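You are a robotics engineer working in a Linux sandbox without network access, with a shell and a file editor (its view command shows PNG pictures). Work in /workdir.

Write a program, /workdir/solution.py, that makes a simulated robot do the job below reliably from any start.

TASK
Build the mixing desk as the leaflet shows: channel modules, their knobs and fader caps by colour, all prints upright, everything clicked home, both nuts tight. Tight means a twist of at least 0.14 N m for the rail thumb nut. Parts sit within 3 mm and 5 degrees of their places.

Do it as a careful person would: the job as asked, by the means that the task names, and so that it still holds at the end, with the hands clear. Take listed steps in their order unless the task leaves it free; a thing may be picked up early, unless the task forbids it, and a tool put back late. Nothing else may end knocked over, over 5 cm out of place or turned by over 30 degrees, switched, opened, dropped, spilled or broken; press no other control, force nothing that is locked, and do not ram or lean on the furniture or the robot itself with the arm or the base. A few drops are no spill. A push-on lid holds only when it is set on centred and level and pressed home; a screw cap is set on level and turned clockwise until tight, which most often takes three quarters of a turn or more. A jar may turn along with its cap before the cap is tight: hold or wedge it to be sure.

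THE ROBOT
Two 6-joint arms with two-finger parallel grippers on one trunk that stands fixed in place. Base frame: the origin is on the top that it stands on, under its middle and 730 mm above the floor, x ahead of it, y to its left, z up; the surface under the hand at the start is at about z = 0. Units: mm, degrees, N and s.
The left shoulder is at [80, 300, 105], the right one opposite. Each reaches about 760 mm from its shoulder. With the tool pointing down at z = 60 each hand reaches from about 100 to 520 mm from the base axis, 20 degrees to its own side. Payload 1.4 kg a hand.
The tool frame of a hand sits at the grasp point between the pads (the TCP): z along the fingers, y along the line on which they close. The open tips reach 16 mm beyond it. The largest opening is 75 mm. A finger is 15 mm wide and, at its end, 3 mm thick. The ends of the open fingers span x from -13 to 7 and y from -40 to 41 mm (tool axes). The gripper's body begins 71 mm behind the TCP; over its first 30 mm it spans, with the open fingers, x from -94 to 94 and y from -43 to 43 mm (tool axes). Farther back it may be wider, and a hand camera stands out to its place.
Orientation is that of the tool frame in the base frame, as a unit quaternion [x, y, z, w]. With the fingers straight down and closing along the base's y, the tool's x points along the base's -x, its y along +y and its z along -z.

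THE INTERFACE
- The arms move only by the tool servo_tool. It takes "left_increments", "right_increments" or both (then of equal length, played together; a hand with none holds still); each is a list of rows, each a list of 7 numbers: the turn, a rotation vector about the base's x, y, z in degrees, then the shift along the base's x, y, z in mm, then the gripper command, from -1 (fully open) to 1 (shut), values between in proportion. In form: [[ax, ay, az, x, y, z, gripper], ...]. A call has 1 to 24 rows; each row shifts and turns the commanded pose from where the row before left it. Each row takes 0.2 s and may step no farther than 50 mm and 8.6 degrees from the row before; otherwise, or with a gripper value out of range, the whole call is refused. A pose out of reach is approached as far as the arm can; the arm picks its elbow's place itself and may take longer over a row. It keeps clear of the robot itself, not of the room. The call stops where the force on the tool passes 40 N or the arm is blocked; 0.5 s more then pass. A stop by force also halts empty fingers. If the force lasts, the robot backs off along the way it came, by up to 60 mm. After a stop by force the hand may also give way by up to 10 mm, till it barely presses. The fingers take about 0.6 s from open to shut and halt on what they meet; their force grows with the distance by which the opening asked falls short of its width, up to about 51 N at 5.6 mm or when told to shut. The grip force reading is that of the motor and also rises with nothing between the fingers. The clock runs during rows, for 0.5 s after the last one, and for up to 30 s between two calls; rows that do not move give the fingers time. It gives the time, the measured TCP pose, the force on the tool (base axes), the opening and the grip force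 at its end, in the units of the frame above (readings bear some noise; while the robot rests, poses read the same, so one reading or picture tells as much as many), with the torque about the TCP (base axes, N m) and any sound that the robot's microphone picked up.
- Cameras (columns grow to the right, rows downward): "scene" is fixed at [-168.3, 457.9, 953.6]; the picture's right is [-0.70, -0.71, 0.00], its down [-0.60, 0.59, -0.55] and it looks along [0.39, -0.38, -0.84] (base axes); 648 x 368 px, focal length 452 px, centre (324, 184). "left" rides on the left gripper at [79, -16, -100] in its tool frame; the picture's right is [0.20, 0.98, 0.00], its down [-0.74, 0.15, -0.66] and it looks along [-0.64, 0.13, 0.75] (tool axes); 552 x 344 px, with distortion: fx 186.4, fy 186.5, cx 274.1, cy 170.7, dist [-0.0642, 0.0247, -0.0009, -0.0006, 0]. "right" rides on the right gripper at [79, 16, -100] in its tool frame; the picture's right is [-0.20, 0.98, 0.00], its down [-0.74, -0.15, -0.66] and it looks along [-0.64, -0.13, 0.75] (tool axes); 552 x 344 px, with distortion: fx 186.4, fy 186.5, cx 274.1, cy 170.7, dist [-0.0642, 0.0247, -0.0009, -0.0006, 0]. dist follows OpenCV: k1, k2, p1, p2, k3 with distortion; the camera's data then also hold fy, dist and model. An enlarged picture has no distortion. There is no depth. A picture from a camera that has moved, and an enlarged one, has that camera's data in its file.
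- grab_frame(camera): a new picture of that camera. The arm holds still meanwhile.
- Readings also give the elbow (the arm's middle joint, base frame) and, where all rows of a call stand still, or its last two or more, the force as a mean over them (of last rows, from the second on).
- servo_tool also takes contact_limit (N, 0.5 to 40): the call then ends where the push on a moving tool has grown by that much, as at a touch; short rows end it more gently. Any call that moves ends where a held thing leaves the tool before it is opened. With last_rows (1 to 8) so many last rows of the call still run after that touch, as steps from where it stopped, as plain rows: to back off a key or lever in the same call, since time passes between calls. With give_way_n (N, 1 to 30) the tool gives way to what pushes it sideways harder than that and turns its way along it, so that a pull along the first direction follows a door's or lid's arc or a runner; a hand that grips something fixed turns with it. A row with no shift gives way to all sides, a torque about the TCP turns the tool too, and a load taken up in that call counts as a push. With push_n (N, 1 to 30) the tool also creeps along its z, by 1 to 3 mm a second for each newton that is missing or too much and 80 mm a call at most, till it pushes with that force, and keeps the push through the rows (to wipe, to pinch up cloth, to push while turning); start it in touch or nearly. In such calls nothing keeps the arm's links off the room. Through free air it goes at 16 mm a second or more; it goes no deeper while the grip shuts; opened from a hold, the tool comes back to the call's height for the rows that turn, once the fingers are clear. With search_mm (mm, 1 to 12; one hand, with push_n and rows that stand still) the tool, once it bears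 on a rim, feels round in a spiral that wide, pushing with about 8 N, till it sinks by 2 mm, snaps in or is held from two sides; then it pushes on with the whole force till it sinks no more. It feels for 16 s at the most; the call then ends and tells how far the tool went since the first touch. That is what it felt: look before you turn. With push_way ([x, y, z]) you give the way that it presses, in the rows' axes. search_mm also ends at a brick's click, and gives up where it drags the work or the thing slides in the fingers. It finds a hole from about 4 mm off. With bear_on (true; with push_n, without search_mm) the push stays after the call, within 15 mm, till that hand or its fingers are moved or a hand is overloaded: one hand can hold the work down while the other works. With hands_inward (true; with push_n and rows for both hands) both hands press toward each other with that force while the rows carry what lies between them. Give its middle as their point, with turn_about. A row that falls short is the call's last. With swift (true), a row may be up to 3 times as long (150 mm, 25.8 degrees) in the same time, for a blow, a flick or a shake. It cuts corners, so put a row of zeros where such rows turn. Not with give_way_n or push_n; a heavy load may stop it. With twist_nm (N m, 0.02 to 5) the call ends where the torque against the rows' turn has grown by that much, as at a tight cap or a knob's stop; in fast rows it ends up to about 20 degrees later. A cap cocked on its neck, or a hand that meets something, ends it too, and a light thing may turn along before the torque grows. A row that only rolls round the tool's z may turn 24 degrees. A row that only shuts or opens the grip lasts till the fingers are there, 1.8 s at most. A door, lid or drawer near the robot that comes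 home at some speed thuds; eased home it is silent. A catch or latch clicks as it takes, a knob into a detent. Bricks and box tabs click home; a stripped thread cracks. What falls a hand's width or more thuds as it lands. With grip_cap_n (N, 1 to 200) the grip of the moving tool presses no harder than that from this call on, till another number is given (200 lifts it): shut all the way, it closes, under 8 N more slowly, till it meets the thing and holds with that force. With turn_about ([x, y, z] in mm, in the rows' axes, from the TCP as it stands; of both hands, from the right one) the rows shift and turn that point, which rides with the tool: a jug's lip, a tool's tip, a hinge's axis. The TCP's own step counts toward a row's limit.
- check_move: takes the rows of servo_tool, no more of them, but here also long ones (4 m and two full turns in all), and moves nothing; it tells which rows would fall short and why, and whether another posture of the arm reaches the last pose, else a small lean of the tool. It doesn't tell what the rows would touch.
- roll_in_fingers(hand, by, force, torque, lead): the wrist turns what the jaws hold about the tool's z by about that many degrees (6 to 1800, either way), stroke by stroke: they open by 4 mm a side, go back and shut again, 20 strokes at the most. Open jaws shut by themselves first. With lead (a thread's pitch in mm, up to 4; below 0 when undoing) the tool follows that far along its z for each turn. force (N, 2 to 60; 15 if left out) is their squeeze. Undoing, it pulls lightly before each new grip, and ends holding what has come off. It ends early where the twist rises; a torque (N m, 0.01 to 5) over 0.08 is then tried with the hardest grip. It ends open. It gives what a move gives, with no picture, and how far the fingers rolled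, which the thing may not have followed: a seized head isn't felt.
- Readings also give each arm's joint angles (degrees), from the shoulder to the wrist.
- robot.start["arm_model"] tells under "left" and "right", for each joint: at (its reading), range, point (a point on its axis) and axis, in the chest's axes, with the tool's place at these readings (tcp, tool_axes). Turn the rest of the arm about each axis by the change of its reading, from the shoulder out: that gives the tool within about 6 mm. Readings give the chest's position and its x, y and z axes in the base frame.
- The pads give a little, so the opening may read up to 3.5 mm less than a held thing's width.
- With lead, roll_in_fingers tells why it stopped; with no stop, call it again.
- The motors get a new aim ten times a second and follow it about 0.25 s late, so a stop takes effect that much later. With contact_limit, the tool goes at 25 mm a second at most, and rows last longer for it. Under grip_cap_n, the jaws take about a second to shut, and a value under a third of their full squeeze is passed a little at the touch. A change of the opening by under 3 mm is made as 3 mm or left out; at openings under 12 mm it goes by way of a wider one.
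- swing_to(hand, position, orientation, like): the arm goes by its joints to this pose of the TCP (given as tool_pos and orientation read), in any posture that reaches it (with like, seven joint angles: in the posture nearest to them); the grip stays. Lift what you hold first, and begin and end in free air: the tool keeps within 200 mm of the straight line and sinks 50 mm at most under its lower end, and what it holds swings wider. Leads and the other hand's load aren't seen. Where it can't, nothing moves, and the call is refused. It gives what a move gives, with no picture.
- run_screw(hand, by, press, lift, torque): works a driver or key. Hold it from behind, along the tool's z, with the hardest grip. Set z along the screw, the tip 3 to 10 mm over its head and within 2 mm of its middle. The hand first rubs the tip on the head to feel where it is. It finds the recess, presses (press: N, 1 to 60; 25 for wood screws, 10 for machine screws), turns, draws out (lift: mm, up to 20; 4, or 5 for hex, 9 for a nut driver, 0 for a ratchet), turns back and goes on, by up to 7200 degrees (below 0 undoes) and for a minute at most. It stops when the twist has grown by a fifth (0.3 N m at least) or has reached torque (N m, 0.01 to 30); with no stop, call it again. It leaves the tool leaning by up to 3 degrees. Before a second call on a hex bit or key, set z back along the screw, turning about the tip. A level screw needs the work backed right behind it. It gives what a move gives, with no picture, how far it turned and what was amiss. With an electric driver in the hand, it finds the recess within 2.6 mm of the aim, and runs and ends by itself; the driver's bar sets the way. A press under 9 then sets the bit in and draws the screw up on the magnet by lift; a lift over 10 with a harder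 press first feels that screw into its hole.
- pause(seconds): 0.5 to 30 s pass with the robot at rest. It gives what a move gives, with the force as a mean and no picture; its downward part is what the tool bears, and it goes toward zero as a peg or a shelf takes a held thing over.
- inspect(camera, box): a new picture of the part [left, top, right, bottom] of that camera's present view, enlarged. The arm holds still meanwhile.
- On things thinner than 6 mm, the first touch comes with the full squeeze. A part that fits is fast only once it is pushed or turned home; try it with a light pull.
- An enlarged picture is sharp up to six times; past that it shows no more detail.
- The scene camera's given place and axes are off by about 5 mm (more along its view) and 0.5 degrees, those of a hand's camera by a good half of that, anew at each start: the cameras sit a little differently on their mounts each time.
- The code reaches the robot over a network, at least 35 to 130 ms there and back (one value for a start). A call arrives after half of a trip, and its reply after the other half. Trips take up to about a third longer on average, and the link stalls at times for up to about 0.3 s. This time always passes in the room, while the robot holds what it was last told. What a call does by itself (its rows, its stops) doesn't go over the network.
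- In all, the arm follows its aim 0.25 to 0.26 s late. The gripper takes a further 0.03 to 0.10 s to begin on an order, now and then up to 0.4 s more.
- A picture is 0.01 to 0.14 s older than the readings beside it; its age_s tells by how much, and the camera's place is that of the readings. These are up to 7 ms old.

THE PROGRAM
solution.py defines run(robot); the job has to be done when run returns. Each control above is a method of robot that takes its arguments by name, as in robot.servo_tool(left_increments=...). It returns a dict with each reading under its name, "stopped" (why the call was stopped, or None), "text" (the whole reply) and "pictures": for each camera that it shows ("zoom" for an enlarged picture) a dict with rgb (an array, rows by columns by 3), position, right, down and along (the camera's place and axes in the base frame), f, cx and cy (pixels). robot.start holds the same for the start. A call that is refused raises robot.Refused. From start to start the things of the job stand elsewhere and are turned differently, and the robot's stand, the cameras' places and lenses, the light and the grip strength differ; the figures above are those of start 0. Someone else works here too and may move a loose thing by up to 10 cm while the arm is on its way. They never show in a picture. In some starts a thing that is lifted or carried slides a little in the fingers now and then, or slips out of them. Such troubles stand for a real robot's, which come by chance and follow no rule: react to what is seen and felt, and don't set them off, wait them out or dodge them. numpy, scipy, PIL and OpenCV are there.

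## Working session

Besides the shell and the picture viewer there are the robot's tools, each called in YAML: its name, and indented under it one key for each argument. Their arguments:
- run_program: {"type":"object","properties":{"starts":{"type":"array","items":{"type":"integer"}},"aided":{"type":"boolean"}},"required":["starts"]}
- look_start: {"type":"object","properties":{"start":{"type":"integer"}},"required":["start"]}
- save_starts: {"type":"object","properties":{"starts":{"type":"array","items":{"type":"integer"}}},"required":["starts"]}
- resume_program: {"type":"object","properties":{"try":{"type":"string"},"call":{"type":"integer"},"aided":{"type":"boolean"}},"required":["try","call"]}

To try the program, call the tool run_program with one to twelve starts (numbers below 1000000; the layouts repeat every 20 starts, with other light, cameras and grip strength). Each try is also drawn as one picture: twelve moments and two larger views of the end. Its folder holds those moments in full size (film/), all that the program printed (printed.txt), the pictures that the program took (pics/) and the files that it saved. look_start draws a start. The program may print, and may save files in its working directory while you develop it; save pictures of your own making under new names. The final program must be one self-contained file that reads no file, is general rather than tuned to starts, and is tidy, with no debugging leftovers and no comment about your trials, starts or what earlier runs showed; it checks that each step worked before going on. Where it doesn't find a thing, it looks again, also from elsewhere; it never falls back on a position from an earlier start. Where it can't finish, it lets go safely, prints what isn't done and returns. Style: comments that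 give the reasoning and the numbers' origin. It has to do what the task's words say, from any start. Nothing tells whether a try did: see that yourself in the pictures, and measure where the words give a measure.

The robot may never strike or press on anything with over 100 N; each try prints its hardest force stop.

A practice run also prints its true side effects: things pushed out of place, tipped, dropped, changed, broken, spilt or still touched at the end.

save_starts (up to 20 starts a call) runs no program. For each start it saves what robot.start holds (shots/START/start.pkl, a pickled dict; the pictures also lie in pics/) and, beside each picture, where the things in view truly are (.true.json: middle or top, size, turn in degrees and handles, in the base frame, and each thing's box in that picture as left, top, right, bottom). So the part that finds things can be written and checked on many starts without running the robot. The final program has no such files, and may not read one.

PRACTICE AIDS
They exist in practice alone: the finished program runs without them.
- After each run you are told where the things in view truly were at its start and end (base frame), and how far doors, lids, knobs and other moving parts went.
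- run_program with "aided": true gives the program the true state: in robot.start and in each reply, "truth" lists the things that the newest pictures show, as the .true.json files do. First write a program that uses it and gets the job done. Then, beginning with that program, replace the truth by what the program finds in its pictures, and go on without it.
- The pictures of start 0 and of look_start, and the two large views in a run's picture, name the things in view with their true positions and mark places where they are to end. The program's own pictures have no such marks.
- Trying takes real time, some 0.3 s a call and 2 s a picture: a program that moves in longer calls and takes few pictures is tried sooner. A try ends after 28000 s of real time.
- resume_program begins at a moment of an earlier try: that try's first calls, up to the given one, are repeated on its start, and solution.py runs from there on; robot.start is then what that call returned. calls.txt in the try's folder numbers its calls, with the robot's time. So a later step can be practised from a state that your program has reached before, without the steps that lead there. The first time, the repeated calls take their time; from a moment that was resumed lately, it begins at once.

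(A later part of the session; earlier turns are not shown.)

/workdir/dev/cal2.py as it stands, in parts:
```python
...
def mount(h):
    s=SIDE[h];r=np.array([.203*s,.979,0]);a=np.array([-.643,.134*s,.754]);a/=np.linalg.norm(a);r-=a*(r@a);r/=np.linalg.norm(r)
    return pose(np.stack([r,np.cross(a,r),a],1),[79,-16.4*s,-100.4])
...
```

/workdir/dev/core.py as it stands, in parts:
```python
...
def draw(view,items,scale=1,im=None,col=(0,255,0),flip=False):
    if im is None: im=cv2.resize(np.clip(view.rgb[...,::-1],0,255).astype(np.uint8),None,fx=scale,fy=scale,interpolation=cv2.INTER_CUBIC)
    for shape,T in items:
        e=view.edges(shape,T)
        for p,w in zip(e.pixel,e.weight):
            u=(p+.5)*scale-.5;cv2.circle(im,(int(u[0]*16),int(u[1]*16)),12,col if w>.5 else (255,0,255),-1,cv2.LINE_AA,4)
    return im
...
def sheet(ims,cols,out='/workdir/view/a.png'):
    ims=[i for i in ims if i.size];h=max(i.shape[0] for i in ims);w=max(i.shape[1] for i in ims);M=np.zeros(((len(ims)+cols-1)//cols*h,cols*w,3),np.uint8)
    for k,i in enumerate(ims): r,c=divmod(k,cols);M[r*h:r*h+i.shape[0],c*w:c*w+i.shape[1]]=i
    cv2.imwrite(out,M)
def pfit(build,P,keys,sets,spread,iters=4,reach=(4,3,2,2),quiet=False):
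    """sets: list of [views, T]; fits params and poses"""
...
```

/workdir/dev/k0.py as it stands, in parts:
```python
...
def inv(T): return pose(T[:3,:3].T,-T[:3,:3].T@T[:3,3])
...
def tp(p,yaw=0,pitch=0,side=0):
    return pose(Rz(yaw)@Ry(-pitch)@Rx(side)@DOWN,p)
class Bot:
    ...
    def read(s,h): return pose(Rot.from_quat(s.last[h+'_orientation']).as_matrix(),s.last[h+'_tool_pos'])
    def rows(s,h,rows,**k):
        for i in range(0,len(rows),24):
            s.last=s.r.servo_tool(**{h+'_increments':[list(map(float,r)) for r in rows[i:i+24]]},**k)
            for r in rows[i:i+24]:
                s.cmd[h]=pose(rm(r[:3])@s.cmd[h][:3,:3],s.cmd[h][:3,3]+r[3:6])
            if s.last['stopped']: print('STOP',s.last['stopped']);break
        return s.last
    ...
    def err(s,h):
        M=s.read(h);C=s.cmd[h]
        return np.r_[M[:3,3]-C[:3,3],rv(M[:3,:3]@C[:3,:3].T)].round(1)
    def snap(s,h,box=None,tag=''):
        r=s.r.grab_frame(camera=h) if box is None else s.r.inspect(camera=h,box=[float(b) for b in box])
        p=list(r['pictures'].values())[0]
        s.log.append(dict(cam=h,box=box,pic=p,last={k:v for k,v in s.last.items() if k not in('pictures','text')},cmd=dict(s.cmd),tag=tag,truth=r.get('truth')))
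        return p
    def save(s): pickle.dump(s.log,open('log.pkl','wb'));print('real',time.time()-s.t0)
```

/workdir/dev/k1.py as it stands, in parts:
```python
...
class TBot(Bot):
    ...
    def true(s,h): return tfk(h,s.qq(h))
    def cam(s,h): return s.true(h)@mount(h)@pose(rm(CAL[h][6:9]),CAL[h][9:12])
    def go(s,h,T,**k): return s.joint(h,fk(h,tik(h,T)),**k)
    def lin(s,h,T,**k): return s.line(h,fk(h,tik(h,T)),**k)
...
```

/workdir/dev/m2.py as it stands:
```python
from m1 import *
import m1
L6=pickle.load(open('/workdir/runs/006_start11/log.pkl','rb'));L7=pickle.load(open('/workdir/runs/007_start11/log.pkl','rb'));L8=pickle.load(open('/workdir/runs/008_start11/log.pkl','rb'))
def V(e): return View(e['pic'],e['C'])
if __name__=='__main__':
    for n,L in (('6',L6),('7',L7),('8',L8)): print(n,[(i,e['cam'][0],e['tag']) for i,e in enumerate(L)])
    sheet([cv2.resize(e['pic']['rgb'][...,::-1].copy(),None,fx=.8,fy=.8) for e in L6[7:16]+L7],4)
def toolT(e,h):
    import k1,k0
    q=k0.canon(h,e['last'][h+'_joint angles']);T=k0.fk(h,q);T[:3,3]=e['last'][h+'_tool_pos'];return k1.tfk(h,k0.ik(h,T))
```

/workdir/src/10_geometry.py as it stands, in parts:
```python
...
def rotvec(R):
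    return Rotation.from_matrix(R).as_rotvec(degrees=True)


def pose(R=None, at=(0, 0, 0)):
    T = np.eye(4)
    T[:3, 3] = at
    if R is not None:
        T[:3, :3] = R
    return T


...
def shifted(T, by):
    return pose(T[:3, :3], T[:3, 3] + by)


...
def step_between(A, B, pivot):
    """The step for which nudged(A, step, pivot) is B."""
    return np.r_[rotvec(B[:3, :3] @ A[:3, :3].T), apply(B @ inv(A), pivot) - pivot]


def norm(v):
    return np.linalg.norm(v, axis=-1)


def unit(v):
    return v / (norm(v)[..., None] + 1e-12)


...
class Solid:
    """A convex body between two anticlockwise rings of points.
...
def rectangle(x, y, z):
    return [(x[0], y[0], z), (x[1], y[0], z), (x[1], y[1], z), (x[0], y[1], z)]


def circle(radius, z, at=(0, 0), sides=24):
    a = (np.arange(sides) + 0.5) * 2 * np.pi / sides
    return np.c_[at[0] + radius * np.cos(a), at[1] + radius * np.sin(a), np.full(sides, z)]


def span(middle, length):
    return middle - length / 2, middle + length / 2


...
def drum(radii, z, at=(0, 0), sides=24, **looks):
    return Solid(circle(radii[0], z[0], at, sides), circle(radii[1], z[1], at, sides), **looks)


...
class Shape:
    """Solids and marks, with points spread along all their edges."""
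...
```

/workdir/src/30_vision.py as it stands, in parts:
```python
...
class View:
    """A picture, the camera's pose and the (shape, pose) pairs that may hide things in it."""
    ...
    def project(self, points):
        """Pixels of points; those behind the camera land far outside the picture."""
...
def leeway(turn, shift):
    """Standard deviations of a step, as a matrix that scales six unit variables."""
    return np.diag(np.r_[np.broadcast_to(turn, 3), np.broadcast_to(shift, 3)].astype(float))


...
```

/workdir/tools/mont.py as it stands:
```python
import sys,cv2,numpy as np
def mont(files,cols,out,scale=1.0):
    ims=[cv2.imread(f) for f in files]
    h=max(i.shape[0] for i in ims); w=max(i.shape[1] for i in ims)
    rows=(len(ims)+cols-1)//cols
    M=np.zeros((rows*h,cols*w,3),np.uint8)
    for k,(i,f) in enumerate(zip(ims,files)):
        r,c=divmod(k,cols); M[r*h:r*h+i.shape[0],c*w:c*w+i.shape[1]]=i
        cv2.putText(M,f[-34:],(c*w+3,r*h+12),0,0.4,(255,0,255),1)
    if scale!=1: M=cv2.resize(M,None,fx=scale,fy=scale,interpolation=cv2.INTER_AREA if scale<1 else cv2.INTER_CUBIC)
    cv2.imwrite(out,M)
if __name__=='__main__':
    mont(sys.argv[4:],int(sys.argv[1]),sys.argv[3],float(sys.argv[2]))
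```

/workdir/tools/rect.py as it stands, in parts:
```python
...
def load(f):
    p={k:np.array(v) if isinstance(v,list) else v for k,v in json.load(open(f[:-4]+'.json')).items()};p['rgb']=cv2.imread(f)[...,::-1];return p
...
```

View /workdir/view/a.png

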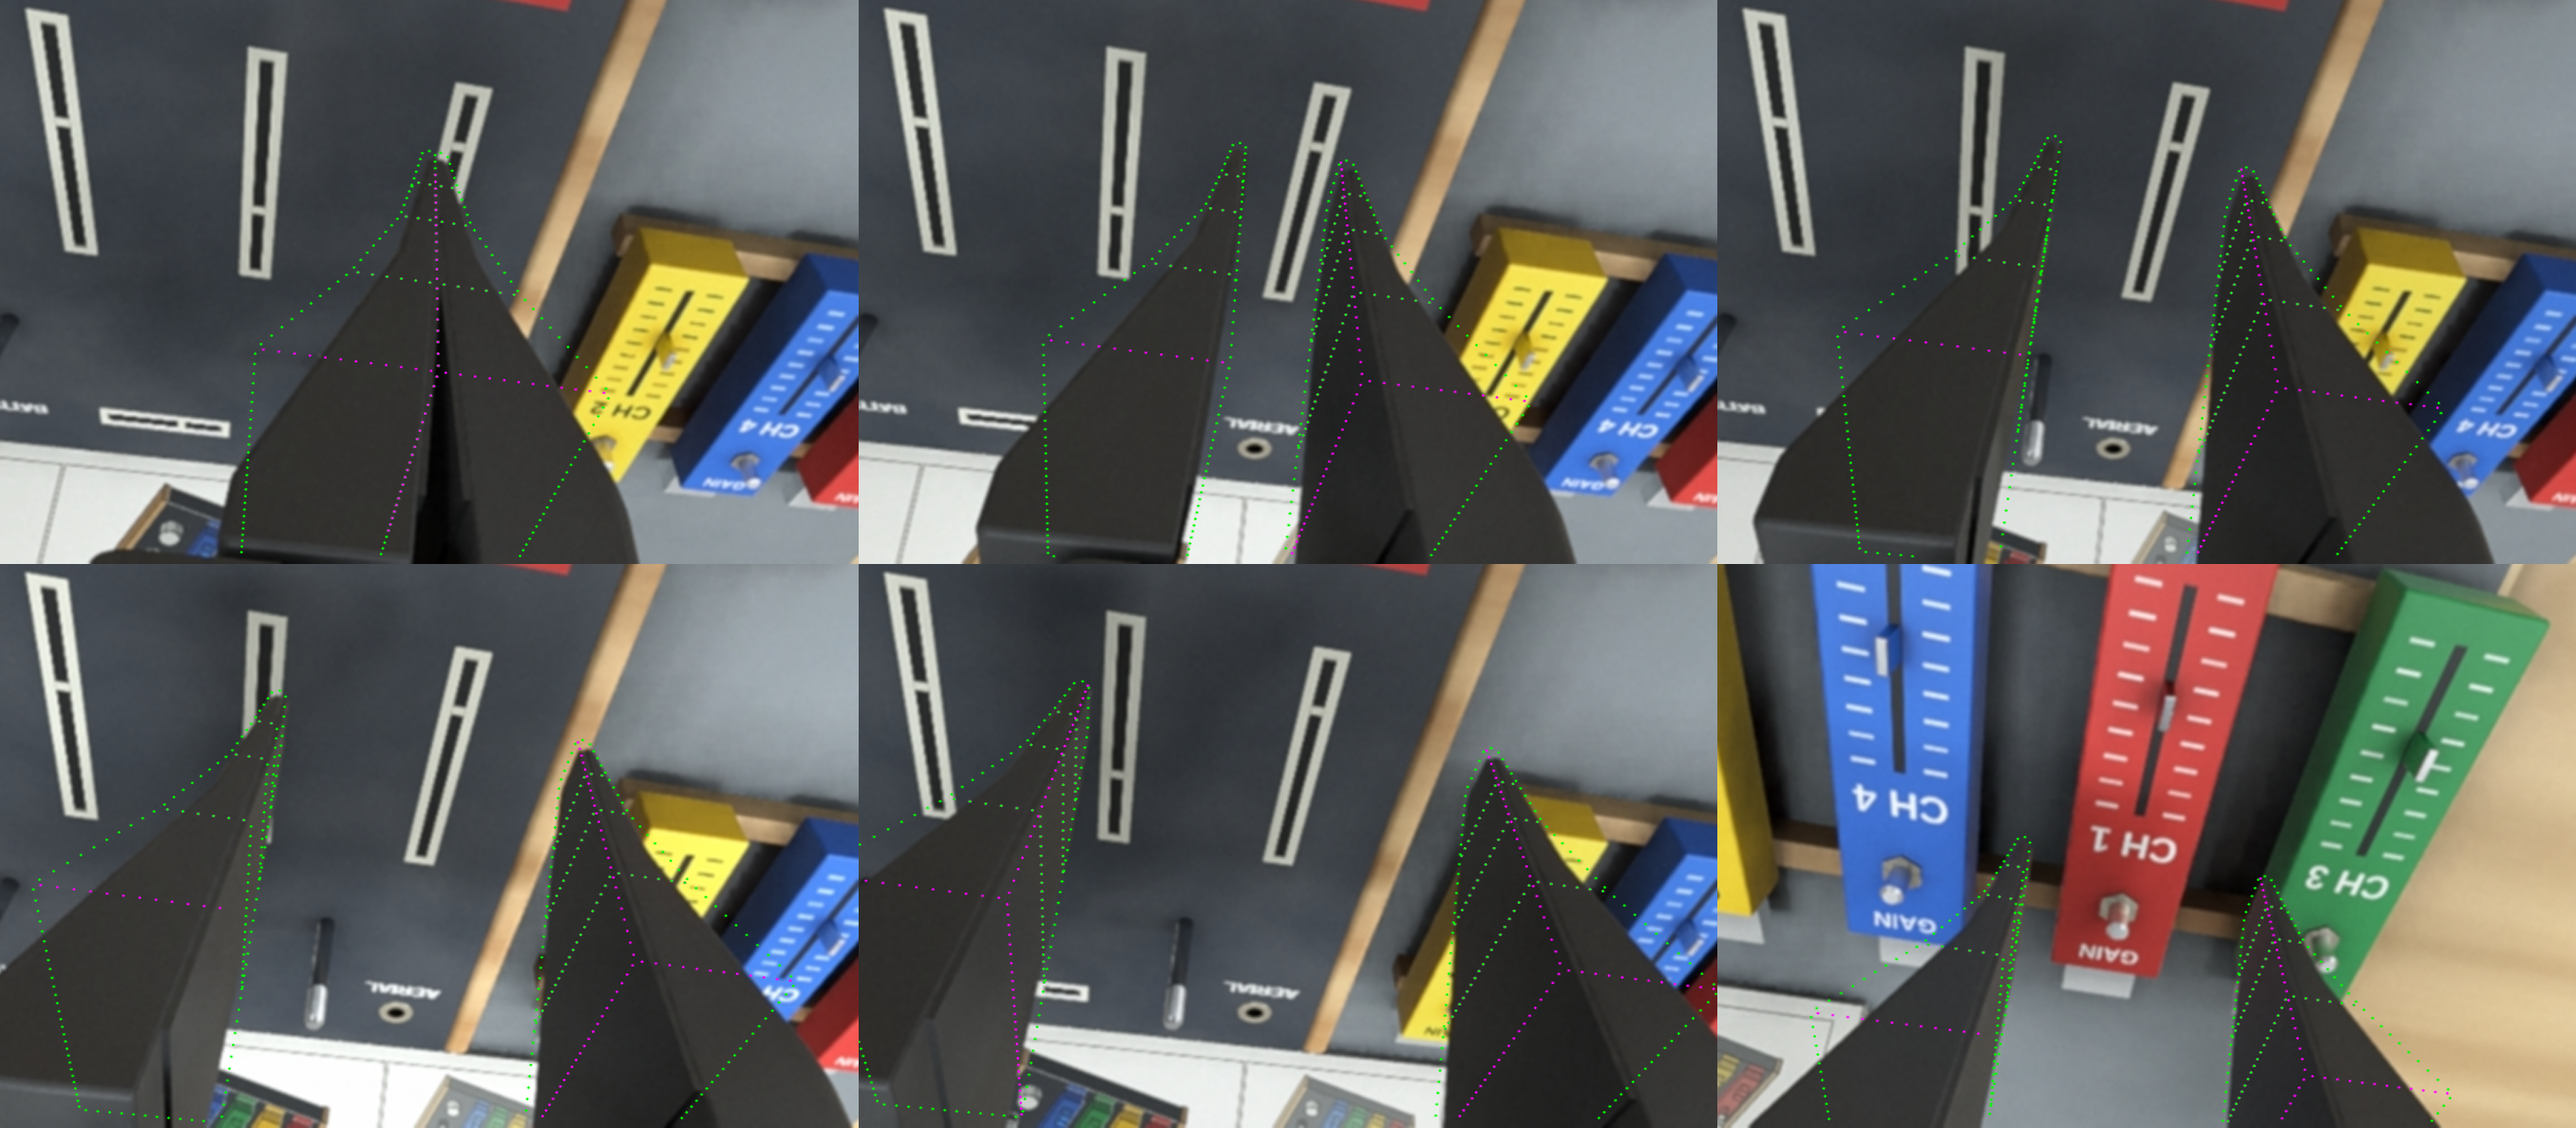

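```bash
cd /workdir/dev; cat > m6.py <<'E'
from m3 import *
import k1,k0
def hand(P,w):
    S=[]
    rings=[(P[f'z{i}'],P[f'b{i}'],P[f'f{i}'],P[f'i{i}'],P[f't{i}']) for i in range(4)]
    for s in (-1,1):
        R=[rectangle((b,f),sorted((s*(w/2+i),s*(w/2+t))),z) for z,b,f,i,t in rings]
        S+=[Solid(lo,up) for up,lo in zip(R,R[1:])]
    H=Shape(S,[],2.03)
    H.sharp[:]=False;H.light[:]=-1
    H.seen[(abs(H.along[:,2])<.05)&(H.points[:,2]<10)]=0
    return H
P={}
for i,(z,b,t,ii) in enumerate(((15,-4,2,0),(-13,-28,6,0),(-52,-60,26,2),(-62,-70,28,2))): P.update({f'z{i}':z,f'b{i}':b,f'f{i}':7,f'i{i}':ii,f't{i}':t})
if __name__=='__main__':
    sets=[]
    for s in range(20):
        st=pickle.load(open(f'/workdir/shots/{s}/start.pkl','rb'))
        for h in ('left','right'):
            p=st['pictures'][h];C=pose(np.c_[p['right'],p['down'],p['along']],p['position']);T=pose(Rotation.from_quat(st[h+'_orientation']).as_matrix(),st[h+'_tool_pos'])
            sets.append([[View(p,inv(T)@C)],np.eye(4)])
    for k in range(3):
        for s in sets: s[1]=np.eye(4)
        P=pfit(lambda P:hand(P,75),P,[k for k in P if k not in('f0','f1','f2','f3','i0','z3','b3','b2')],sets,leeway(.7,1.5),iters=4,reach=(3,2,2))
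        A=np.array([step_between(np.eye(4),s[1],np.zeros(3)) for s in sets]);print(A[::2].mean(0),A[1::2].mean(0),A.std(0))
    sheet([draw(s[0][0],[(hand(P,75),s[1])],2)[200:,200:-200] for s in sets[:6]],3)
E
python m6.py
```

```text
z0=15.84(0.20) b0=-4.95(0.23) t0=2.44(0.09) z1=-9.91(0.35) b1=-26.03(0.41) i1=0.50(0.09) t1=7.48(0.12) z2=-51.44(0.56) i2=2.79(0.09) t2=25.39(0.26) i3=2.02(0.22) t3=30.69(0.22)
scores [0.77 0.76 0.79 0.73 0.81 0.73 0.81 0.76 0.79 0.77 0.77 0.79 0.81 0.75 0.82 0.81 0.77 0.73 0.7  0.79 0.79 0.79 0.8  0.77 0.76 0.77 0.76 0.79 0.8  0.81 0.8  0.75 0.8  0.71 0.82 0.81 0.82 0.75 0.81
 0.75]
[ 0.23  0.93  0.42 -2.21  0.36 -2.11] [-0.42  1.09 -0.68 -1.38  0.06 -0.41] [0.4  0.24 0.6  2.58 1.56 2.52]
z0=15.99(0.20) b0=-4.87(0.23) t0=2.55(0.09) z1=-9.63(0.35) b1=-26.21(0.43) i1=0.58(0.09) t1=7.47(0.11) z2=-49.60(0.57) i2=2.94(0.09) t2=24.59(0.26) i3=2.06(0.20) t3=30.79(0.22)
scores [0.77 0.75 0.79 0.72 0.8  0.73 0.8  0.77 0.79 0.77 0.77 0.79 0.81 0.74 0.81 0.81 0.76 0.72 0.7  0.78 0.78 0.78 0.8  0.76 0.75 0.76 0.75 0.78 0.8  0.81 0.8  0.75 0.79 0.69 0.81 0.8  0.82 0.76 0.81
 0.75]
[ 0.15  0.73  0.25 -2.46  0.31 -2.2 ] [-0.33  0.91 -0.48 -1.64  0.13 -0.5 ] [0.35 0.23 0.44 2.58 1.57 2.54]
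z0=16.14(0.20) b0=-4.88(0.23) t0=2.55(0.09) z1=-9.57(0.35) b1=-26.42(0.43) i1=0.60(0.09) t1=7.46(0.11) z2=-49.29(0.58) i2=2.93(0.09) t2=24.41(0.26) i3=1.95(0.20) t3=30.68(0.22)
scores [0.77 0.76 0.79 0.72 0.81 0.73 0.8  0.77 0.79 0.77 0.77 0.79 0.81 0.74 0.82 0.82 0.76 0.73 0.7  0.78 0.79 0.79 0.8  0.77 0.76 0.77 0.75 0.78 0.8  0.81 0.8  0.75 0.79 0.69 0.81 0.81 0.82 0.76 0.81
 0.75]
[ 0.11  0.64  0.21 -2.46  0.29 -2.32] [-0.29  0.82 -0.43 -1.63  0.15 -0.64] [0.32 0.24 0.4  2.58 1.57 2.54]
```

View /workdir/view/a.png

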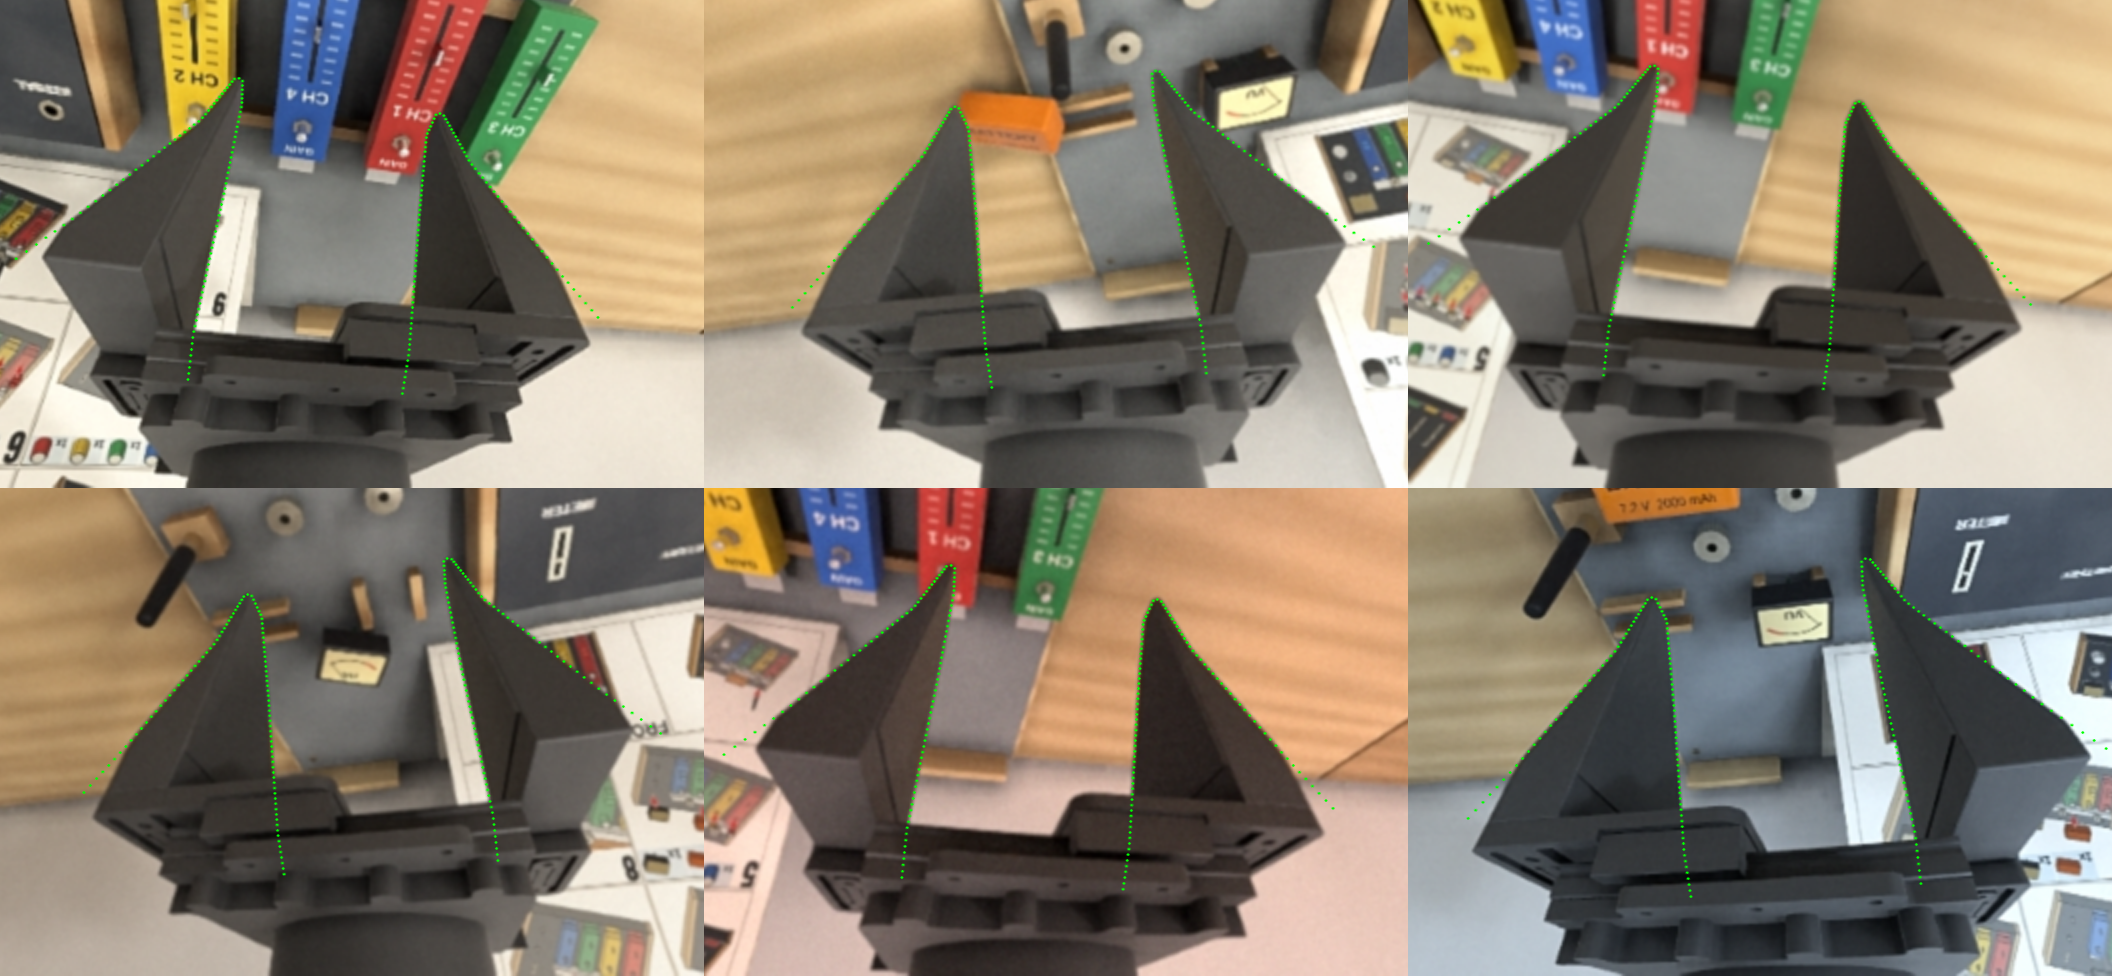

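```bash
cd /workdir; cat > src/20_shapes.py <<'E'


# --------------------------------------------------------------------------
# The kit. Sizes were measured in enlarged pictures. Each part's frame has its
# origin in the middle of the face that it sits on, and the desk's axes once
# it is fitted: x to the rear, y to the left, z up.
# --------------------------------------------------------------------------

def hue_of(*rgb):
    return unit(np.array(rgb) - np.mean(rgb))


PAINTS = {"red": hue_of(200, 45, 45), "yellow": hue_of(235, 200, 40),
          "green": hue_of(50, 160, 80), "blue": hue_of(45, 95, 200)}
WOOD, ORANGE, CREAM = hue_of(215, 170, 115), hue_of(230, 120, 30), hue_of(245, 225, 150)

# Places on the desk, from the middle of its top.
SLOTS = {colour: (-36.0, 113.0 - 52 * i) for i, colour in enumerate(PAINTS)}
STUDS = ((36.8, 87.1), (36.8, -16.9))
BATTERY_SLOT, METER_SLOT, AERIAL_SOCKET = (84.6, 31.0), (70.7, -103.9), (85.0, 118.6)
MASTER_SHAFT, PHONES_SHAFT = (-61.5, -106.3), (3.4, -106.3)
DESK_HEIGHT, BOARD_HEIGHT = 34.0, 10.0
MODULE_HEIGHT, TAB_HEIGHT, GAIN_X, FADER_X = 19.7, 7.6, 34.2, -27.7


def patch(at, size, z, hue=NO_HUE, light=0):
    return Mark(rectangle(span(at[0], size[0]), span(at[1], size[1]), z), hue, light)


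def shaft(at, z):
    """A potentiometer's shaft with the flat hexagonal nut at its foot."""
    return [drum((5.8, 5.8), (z, z + 1), at, 6, seen=0), drum((3, 3), (z + 1, z + 11.3), at, 12)]


def desk_shape():
    solids = [box((-110.6, 108.5), (-142, 142), (-DESK_HEIGHT, 0), seen=0.3)]
    for y in ((142.7, 152), (-150.9, -140.2)):
        solids.append(box((-112.5, 108.5), y, (-DESK_HEIGHT, 1.3), 1.5, hue=WOOD, seen=0.3))
    solids += [drum((2.8, 2.8), (0, 40.3), at, 12) for at in STUDS]
    solids += shaft(MASTER_SHAFT, 0) + shaft(PHONES_SHAFT, 0)
    marks = [patch((-103.4, SLOTS[c][1]), (12.4, 35.4), 0, PAINTS[c]) for c in PAINTS]
    frames = [(at, (77.7, 10.2)) for at in SLOTS.values()]
    for at, size in frames + [(BATTERY_SLOT, (10.2, 48)), (METER_SLOT, (36.2, 10.2))]:
        marks += [patch(at, size, 0, light=1), patch(at, np.subtract(size, 6.4), 0, light=-1)]
    marks += [Mark(circle(6.9, 0.5, AERIAL_SOCKET), light=1),
              Mark(circle(3.4, 0.5, AERIAL_SOCKET), light=-1)]
    return Shape(solids, marks, 3)


def print_on(colour):
    """Hue and lightness of the print: black on yellow, white on the rest."""
    return (NO_HUE, -1) if colour == "yellow" else (-PAINTS[colour], 1)


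def module_shape(colour):
    top = MODULE_HEIGHT
    solids = [box((-60, 60), (-17.3, 17.3), (0, top), 0.99, hue=PAINTS[colour]),
              box((60, 82), (-12, 12), (0, TAB_HEIGHT)),
              box((-35, 35), (-0.8, 0.8), (-11, 0), seen=0.3),
              box(span(FADER_X, 7.8), (-1.05, 1.05), (top, top + 10.2))] + shaft((GAIN_X, 0), top)
    marks = [patch((-23.8, 0), (55.5, 2.9), top, light=-1)]
    marks += [patch((-50.6 + 6.63 * k, y), (0.8, 5.6), top, *print_on(colour))
              for k in range(9) for y in (-8.9, 8.9)]
    return Shape(solids, marks, 3)


def knob_shape(radii, height, disc, hue=NO_HUE, light=0):
    """A fluted cone with a metal disc on top and the bore beneath."""
    marks = [Mark(circle(disc, height), -hue, light), Mark(circle(3.1, 0)[::-1], light=-1)]
    return Shape([drum(radii, (0, height - 0.7), hue=hue)], marks)


def cap_shape(colour):
    body = box((-11.8, 11.8), (-7.8, 7.8), (0, 16), 1.5, hue=PAINTS[colour])
    return Shape([body], [patch((0, 0), (2.3, 14.1), 16, *print_on(colour))], 1.5)


def nut_shape():
    solids = [drum((11, 11), (0, 10.7)), drum((11, 3.2), (10.7, 14), seen=0)]
    return Shape(solids, [Mark(circle(3.1, 14), light=-1), Mark(circle(3.1, 0)[::-1], light=-1)])


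def hand_shape(opening):
    """Fingers, body and drive in the tool frame; only the fingers' outline is fitted."""
    # z, back edge, inner and outer face of a finger, from its tip to its root.
    levels = ((16, -4.9, 0, 2.5), (-9.6, -26.4, 0.6, 7.5), (-38, -51, 2.2, 19.6),
              (-49.3, -74, 2.9, 24.4), (-62, -96, 2, 27))
    solids = []
    for side in (-1, 1):
        rings = [rectangle((back, 7), sorted(side * (opening / 2 + t) for t in faces), z)
                 for z, back, *faces in levels]
        solids += [Solid(root, tip, seen=i < 2) for i, (tip, root) in
                   enumerate(zip(rings, rings[1:]))]
    solids += [box((-97, 9), (-44, 44), (-88, -62), seen=0),
               drum((31, 31), (-166, -88), (-44, 0), 8, seen=0)]
    shape = Shape(solids, pitch=3)
    shape.sharp[:], shape.light[:] = False, -1
    shape.seen[(abs(shape.along[:, 2]) < 0.05) & (shape.points[:, 2] < 10)] = 0
    return shape
E
cat > dev/k2.py <<'E'
import k1,k0,pickle
from k1 import TBot,G,tik,tfk
from k0 import tp,ok
from core import *
S11=pickle.load(open('/workdir/runs/008_start11/log.pkl','rb'))
DESK=desk_shape();D0=pose(None,[340,22,40])
class VBot(TBot):
    def __init__(s,robot,g=(-1,-1)):
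        super().__init__(robot);s.grip={'left':g[0],'right':g[1]};s.n=0
        s.wide0=pickle.load(open('/workdir/shots/11/start.pkl','rb'))['pictures'];s.dC={'left':np.eye(4),'right':np.eye(4)}
    def see(s,h,P=None,z=3,tag=''):
        C=s.cam(h);box=None
        if P is not None:
            u,v=View(s.wide0[h],C).project(np.array(P,float));w,hh=276/z,172/z
            u=np.clip(u,w,552-w);v=np.clip(v,hh,344-hh);box=[u-w,v-hh,u+w,v+hh]
        p=s.snap(h,box,tag);s.log[-1].update(C=C,T=s.true(h));s.pic=p
        Cz=C
        if box is not None:
            R0=s.read(h)[:3,:3]@k1.mount(h)[:3,:3];Rp=np.c_[p['right'],p['down'],p['along']]
            if norm(rotvec(Rp@R0.T))>1: print('ZOOM TURNED',rotvec(Rp@R0.T))
        return View(p,C,[(hand_shape(s.last[h+'_opening']+.5),s.true(h))])
    def show(s,v,items,name=None):
        s.n+=1;cv2.imwrite(name or f'ov{s.n:02d}.png',draw(v,items,1.5))
    def say(s,h,m=''):
        L=s.last;ex=[l for l in L['text'].split('\n') if l and not l.startswith(('left_','right_','chest','time_s')) and 'joints allow' not in l]
        print(m,f"t{L['time_s']:.0f}",s.true(h)[:3,3].round(1),'e',s.err(h)[:3],'F',L[h+'_ft_force'],L.get(h+'_mean force',''),'op',L[h+'_opening'],ex)
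    def still(s,h,n=1,**k): return s.rows(h,[[0,0,0,0,0,0,s.grip[h]]]*n,**k)
    def by(s,h,d,n=1,w=(0,0,0),**k): return s.rows(h,[[*(np.array(w)/n),*(np.array(d)/n),s.grip[h]]]*n,**k)
    def fix(s,h,T):
        """shift command by the gap between true pose and T"""
        A=s.true(h);return s.by(h,T[:3,3]-A[:3,3],1,rotvec(T[:3,:3]@A[:3,:3].T))
E
cat > solution.py <<'E'
import sys;sys.path.insert(0,'/workdir/dev')
from k2 import *
def run(robot):
    b=VBot(robot,(1,-1));h='left';M=module_shape('red')
    b.go('right',tp([300,-250,140],0,15))
    T=b.true(h);v=b.see(h,T[:3,3]+[-15,0,-10],2)
    f=fit([(M,pose(None,T[:3,3]+[1.5,1,-21]))],[v],leeway(2,2));rel=inv(T)@f.T;print('rel',rel[:3,3],f.score)
    seat=pose(None,[*SLOTS['red'],0]);D=D0
    for i in range(3):
        goal=D@shifted(seat,[0,0,14])@inv(rel)
        b.lin(h,goal) if i==0 else b.fix(h,goal)
        T=b.true(h);v=b.see(h,T[:3,3]+[-15,-10,-10],1.5)
        f=fit([(M,T@rel)],[v],leeway(.5,.5));rel=inv(T)@f.T;v.blockers.append((M,f.T))
        g=fit([(DESK,D)],[v],leeway(.5,1.5));D=g.T
        print('off',step_between(D@seat,f.T,f.T[:3,3]),round(f.score,2),round(g.score,2),g.count,D[:3,3])
        b.show(v,[(M,f.T),(DESK,D)])
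    b.say(h)
    for i in range(11):
        b.by(h,[0,0,-3],2);b.say(h,'dn')
        if b.last['stopped']:break
    b.see(h,T[:3,3]+[-15,-10,-10],1.5)
    b.save()
E
```

```text
(no output)
```

resume_program:
  try: "008_start11"
  call: 17

```text
start 11: the program ran to its end; ended at 35 s after 20 calls; force stops 0; side effects: desk red is still touched; picture: runs/009_start11/film.png
truly, at the start (base frame, mm): module clamp rail middle [101.0, 62.0, 10.0], turned 91.0 degrees; red channel module middle [379.0, 346.0, 34.0], turned -90.0 degrees; red channel knob middle [223.0, -213.0, 19.0], turned -90.0 degrees; red fader cap middle [214.0, 218.0, 18.0], turned 177.0 degrees; green channel module middle [379.0, 407.0, 34.0], turned -90.0 degrees; yellow channel module middle [379.0, 224.0, 34.0], turned -90.0 degrees; green channel knob middle [165.0, -156.0, 19.0], turned 11.0 degrees; green fader cap middle [199.0, 271.0, 18.0], turned 21.0 degrees; blue channel module middle [379.0, 285.0, 34.0], turned -90.0 degrees; blue channel knob middle [207.0, -258.0, 19.0], turned 10.0 degrees; yellow channel knob middle [222.0, -352.0, 9.0], turned 5.0 degrees; rail thumb nut middle [377.0, -163.0, 18.0], turned -122.0 degrees; rail thumb nut middle [353.0, -235.0, 18.0], turned -90.0 degrees; level meter module middle [433.0, -183.0, 29.0], turned -90.0 degrees; plug-in battery pack middle [498.0, -264.0, 29.0], turned 96.0 degrees; stub aerial middle [353.0, -295.0, 59.0], turned -90.0 degrees
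truly, at the end (base frame, mm): module clamp rail middle [101.0, 62.0, 10.0], turned 91.0 degrees; red channel module middle [303.0, 137.0, 59.0], turned -90.0 degrees; red channel knob middle [223.0, -213.0, 19.0], turned -90.0 degrees; red fader cap middle [214.0, 218.0, 18.0], turned 177.0 degrees; green channel module middle [379.0, 407.0, 34.0], turned -90.0 degrees; yellow channel module middle [379.0, 224.0, 34.0], turned -90.0 degrees; green channel knob middle [165.0, -156.0, 19.0], turned 11.0 degrees; green fader cap middle [199.0, 271.0, 18.0], turned 21.0 degrees; blue channel module middle [379.0, 285.0, 34.0], turned -90.0 degrees; blue channel knob middle [207.0, -258.0, 19.0], turned 10.0 degrees; yellow channel knob middle [222.0, -352.0, 9.0], turned 5.0 degrees; rail thumb nut middle [377.0, -163.0, 18.0], turned -122.0 degrees; rail thumb nut middle [353.0, -235.0, 18.0], turned -90.0 degrees; level meter module middle [433.0, -183.0, 29.0], turned -90.0 degrees; plug-in battery pack middle [498.0, -264.0, 29.0], turned 96.0 degrees; stub aerial middle [353.0, -295.0, 59.0], turned -90.0 degrees
rel [-2.73  0.57 22.33] 0.7089494437067947
off [-0.26 -0.17 -0.17 -0.11  0.59 12.4 ] 0.73 0.83 687 [340.41  22.82  40.04]
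off [-0.23  0.1  -0.2   0.87 -0.13 13.56] 0.74 0.82 683 [340.1   22.8   40.67]
off [-0.16  0.22 -0.09  0.47 -0.06 13.78] 0.74 0.83 685 [339.21  21.75  40.57]
 t24 [301.2 134.2  76.2] e [ 0.7  0.3 -2.2] F [0.7, 0.1, -1.4]  op 33.3 []
dn t26 [300.8 134.8  74.1] e [ 0.3  0.9 -1.3] F [1.0, -1.3, 0.4]  op 33.3 []
dn t26 [300.6 134.3  71.7] e [ 0.1  0.3 -0.7] F [2.0, -0.1, 1.8]  op 33.3 []
dn t27 [300.8 134.5  69.7] e [0.3 0.5 0.3] F [1.8, -0.8, 4.6]  op 33.3 []
dn t28 [301.  134.8  67.4] e [0.5 0.8 1. ] F [1.8, -1.4, 7.5]  op 33.3 []
dn t29 [300.9 134.5  66.2] e [0.4 0.4 2.8] F [2.8, -1.1, 10.9]  op 33.3 []
dn t30 [300.6 134.3  64.7] e [0.1 0.2 4.3] F [3.1, -0.3, 13.1]  op 33.3 []
dn t31 [301.1 135.1  62.2] e [0.6 1.  4.8] F [1.7, 0.0, 11.2]  op 33.3 ['heard: snap']
dn t32 [300.6 134.6  60.6] e [0.1 0.5 6.2] F [3.5, -0.3, 18.8]  op 33.3 []
dn t33 [299.1 135.3  58.9] e [-1.4  1.1  7.5] F [2.2, 0.7, 24.3]  op 33.3 []
dn t34 [299.  135.5  57.7] e [-1.5  1.3  9.3] F [3.2, -1.4, 28.7]  op 33.3 []
dn t35 [298.4 135.6  55.7] e [-2.1  1.4 10.3] F [3.4, -1.9, 32.4]  op 33.3 []
real 42.18938851356506
```

```bash
cd /workdir; ls runs/009_start11 runs/009_start11/pics; python tools/mont.py 2 1 view/a.png runs/009_start11/ov03.png $(ls runs/009_start11/pics/*zoom.png | tail -2); cat runs/009_start11/calls.txt | tail -22
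```

```text
runs/009_start11:
calls.txt
film
film.png
log.pkl
ov01.png
ov02.png
ov03.png
pics
printed.txt
solution.py

runs/009_start11/pics:
023_zoom.json
023_zoom.png
025_zoom.json
025_zoom.png
027_zoom.json
027_zoom.png
030_zoom.json
030_zoom.png
043_zoom.json
043_zoom.png
16 16.2 s inspect
17 18.6 s servo_tool
18 21.6 s servo_tool
19 21.6 s inspect
20 22.4 s servo_tool
21 22.5 s inspect
22 23.4 s servo_tool
23 23.5 s inspect
24 24.3 s servo_tool
25 24.4 s inspect
26 25.5 s servo_tool
27 26.4 s servo_tool
28 27.4 s servo_tool
29 28.3 s servo_tool
30 29.3 s servo_tool
31 30.2 s servo_tool
32 31.2 s servo_tool
33 32.2 s servo_tool
34 33.1 s servo_tool
35 34.1 s servo_tool
36 35.0 s servo_tool
37 35.1 s inspect
```

View /workdir/view/a.png

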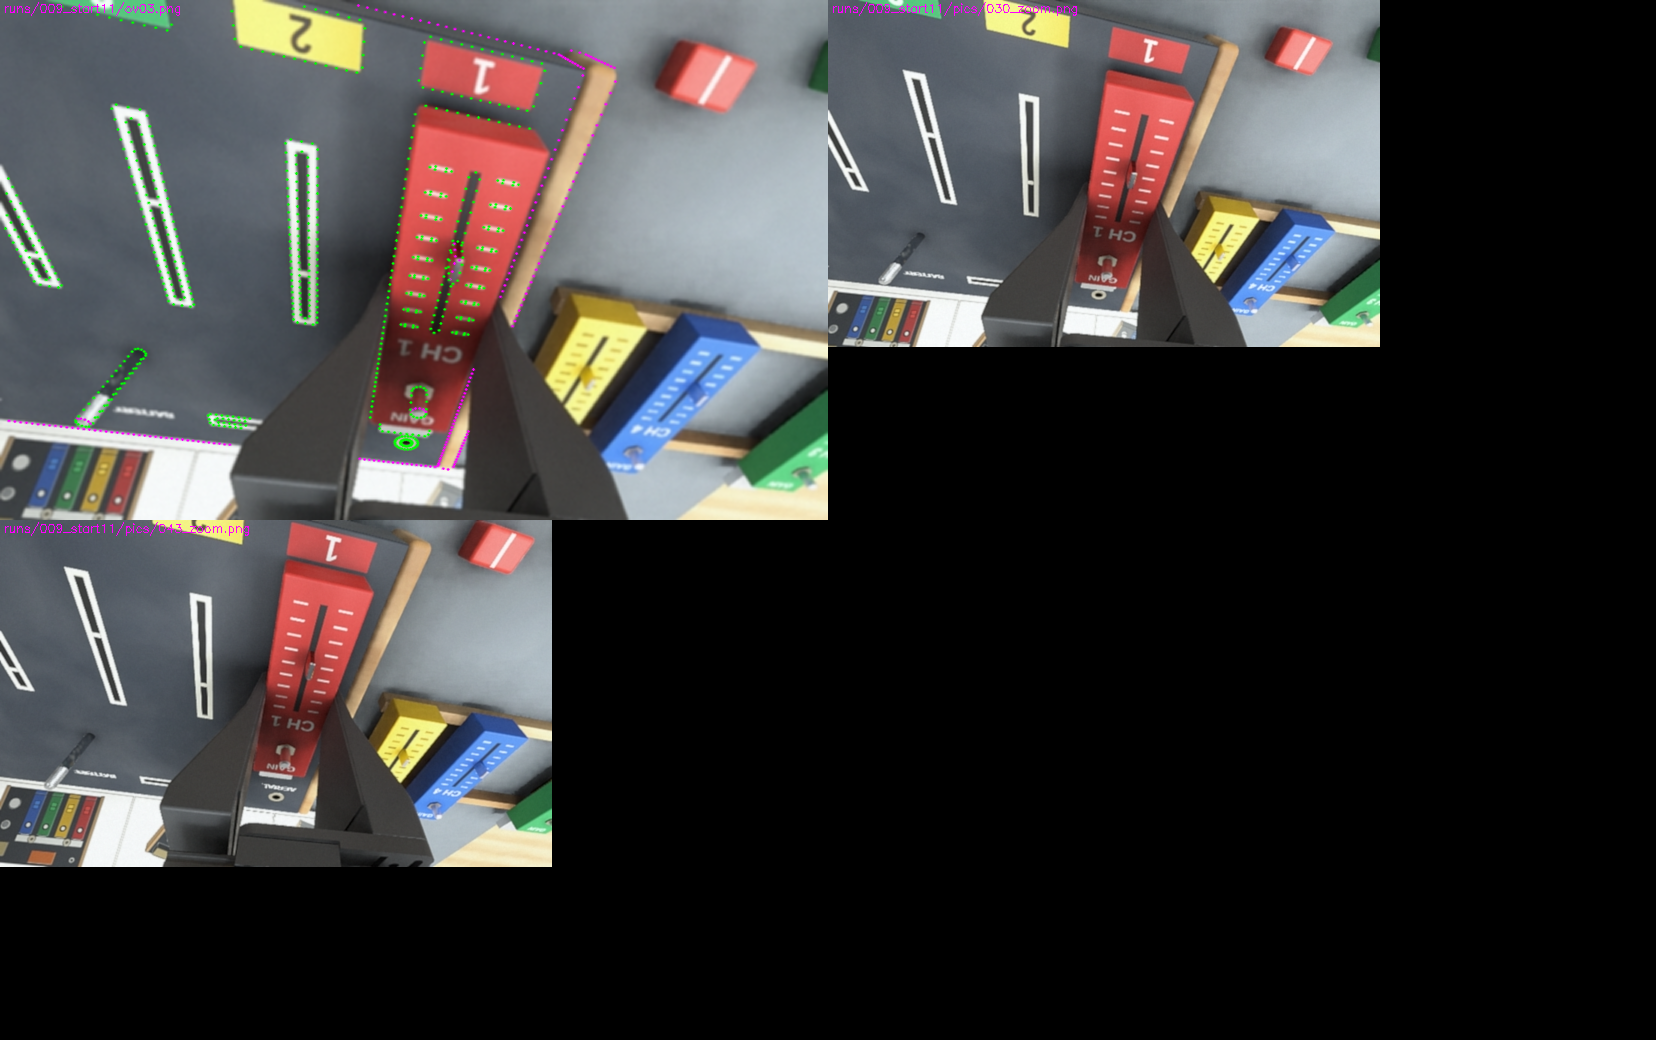

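```bash
cd /workdir; cat > solution.py <<'E'
import sys;sys.path.insert(0,'/workdir/dev')
from k2 import *
def run(robot):
    b=VBot(robot,(1,-1));h='left';M=module_shape('red')
    seat=pose(None,[*SLOTS['red'],0]);rel=pose(b.true(h)[:3,:3].T,[-2.73,0.57,22.33])
    def meas(m):
        T=b.true(h);v=b.see(h,T[:3,3]+[-15,-10,-10],1.5)
        f=fit([(M,T@rel)],[v],leeway(1,1));v.blockers.append((M,f.T))
        g=fit([(DESK,D0)],[v],leeway(1,3));print(m,'off',step_between(g.T@seat,f.T,f.T[:3,3]),'rel',(inv(T)@f.T)[:3,3],'D',g.T[:3,3])
    H=b.true(h)
    def back():
        b.still(h);b.say(h,'still');b.cmd[h]=b.read(h)
        b.by(h,[0,0,20],4);b.say(h,'up')
        for i in range(2): b.fix(h,H)
        b.cmd[h]=b.read(h)
    b.by(h,[0,2,0]);meas('y2')
    b.still(h,12,push_n=8);b.say(h,'push8');meas('');back()
    b.by(h,[0,4,0]);meas('y4')
    b.still(h,12,push_n=8);b.say(h,'push8');meas('')
    b.still(h,2,push_n=20,search_mm=5);b.say(h,'search');meas('');back()
    meas('end')
    b.save()
E
```

```text
(no output)
```

resume_program:
  try: "009_start11"
  call: 24

```text
start 11: the program ran to its end; ended at 57 s after 19 calls; force stops 0; side effects: desk red is still touched; picture: runs/010_start11/film.png
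truly, at the start (base frame, mm): module clamp rail middle [101.0, 62.0, 10.0], turned 91.0 degrees; red channel module middle [379.0, 346.0, 34.0], turned -90.0 degrees; red channel knob middle [223.0, -213.0, 19.0], turned -90.0 degrees; red fader cap middle [214.0, 218.0, 18.0], turned 177.0 degrees; green channel module middle [379.0, 407.0, 34.0], turned -90.0 degrees; yellow channel module middle [379.0, 224.0, 34.0], turned -90.0 degrees; green channel knob middle [165.0, -156.0, 19.0], turned 11.0 degrees; green fader cap middle [199.0, 271.0, 18.0], turned 21.0 degrees; blue channel module middle [379.0, 285.0, 34.0], turned -90.0 degrees; blue channel knob middle [207.0, -258.0, 19.0], turned 10.0 degrees; yellow channel knob middle [222.0, -352.0, 9.0], turned 5.0 degrees; rail thumb nut middle [377.0, -163.0, 18.0], turned -122.0 degrees; rail thumb nut middle [353.0, -235.0, 18.0], turned -90.0 degrees; level meter module middle [433.0, -183.0, 29.0], turned -90.0 degrees; plug-in battery pack middle [498.0, -264.0, 29.0], turned 96.0 degrees; stub aerial middle [353.0, -295.0, 59.0], turned -90.0 degrees
truly, at the end (base frame, mm): module clamp rail middle [101.0, 62.0, 10.0], turned 91.0 degrees; red channel module middle [303.0, 138.0, 73.0], turned -90.0 degrees; red channel knob middle [223.0, -213.0, 19.0], turned -90.0 degrees; red fader cap middle [214.0, 218.0, 18.0], turned 177.0 degrees; green channel module middle [379.0, 407.0, 34.0], turned -90.0 degrees; yellow channel module middle [379.0, 224.0, 34.0], turned -90.0 degrees; green channel knob middle [165.0, -156.0, 19.0], turned 11.0 degrees; green fader cap middle [199.0, 271.0, 18.0], turned 21.0 degrees; blue channel module middle [379.0, 285.0, 34.0], turned -90.0 degrees; blue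 channel knob middle [207.0, -258.0, 19.0], turned 10.0 degrees; yellow channel knob middle [222.0, -352.0, 9.0], turned 5.0 degrees; rail thumb nut middle [377.0, -163.0, 18.0], turned -122.0 degrees; rail thumb nut middle [353.0, -235.0, 18.0], turned -90.0 degrees; level meter module middle [433.0, -183.0, 29.0], turned -90.0 degrees; plug-in battery pack middle [498.0, -264.0, 29.0], turned 96.0 degrees; stub aerial middle [353.0, -295.0, 59.0], turned -90.0 degrees
y2 off [-0.19  0.1  -0.1   0.21  0.56 14.08] rel [-2.4   0.46 21.7 ] D [340.34  22.98  40.73]
push8 t28 [300.1 136.2  72.6] e [-1.2 -0.4 -3.7] F [2.1, -0.4, 9.4] [2.01, -0.48, 6.92] op 33.3 []
 off [-0.51  0.04  0.11 -1.12  1.74 10.97] rel [-2.38  0.54 21.65] D [339.59  21.98  39.75]
still t29 [300.  136.2  72.6] e [-1.3 -0.4 -3.7] F [2.6, -0.6, 8.9] [2.71, -0.23, 8.52] op 33.3 []
up t30 [300.6 135.7  88.5] e [ 0.6 -0.3 -4.1] F [0.4, -0.5, -1.5]  op 33.3 []
y4 off [ 0.02  0.41 -0.07  0.    2.93 12.97] rel [-2.33  0.46 21.53] D [340.65  23.26  40.72]
push8 t36 [301.3 138.3  72.3] e [-0.4 -1.  -3. ] F [-0.3, -0.7, 10.6] [-0.25, -0.14, 7.39] op 33.3 []
 off [ 0.07  0.3   0.06 -0.39  3.23 11.16] rel [-2.2   0.47 21.29] D [340.16  22.67  39.47]
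search t53 [302.7 137.1  72.6] e [ 1.  -2.1 -2.7] F [-2.8, 0.9, 9.9] [0.24, 0.57, 8.52] op 33.3 ['the left tool went since the first touch: [0.6, -1.4, 0.5]']
 off [ 1.45  1.48  1.32 -0.15  2.21 11.68] rel [-2.27  0.51 21.4 ] D [341.25  22.95  39.3 ]
still t54 [302.7 137.2  72.6] e [ 1.  -2.  -2.7] F [-3.9, 1.2, 9.6] [-2.97, 1.45, 9.19] op 33.3 []
up t55 [311.8 132.4  86.3] e [ 9.1 -4.7 -6.3] F [0.9, -0.5, -1.4]  op 33.3 []
end off [ 0.16 -0.45 -0.26 -0.51  0.48 13.83] rel [-2.53  0.51 21.7 ] D [339.3   21.55  40.56]
real 60.76926016807556
```

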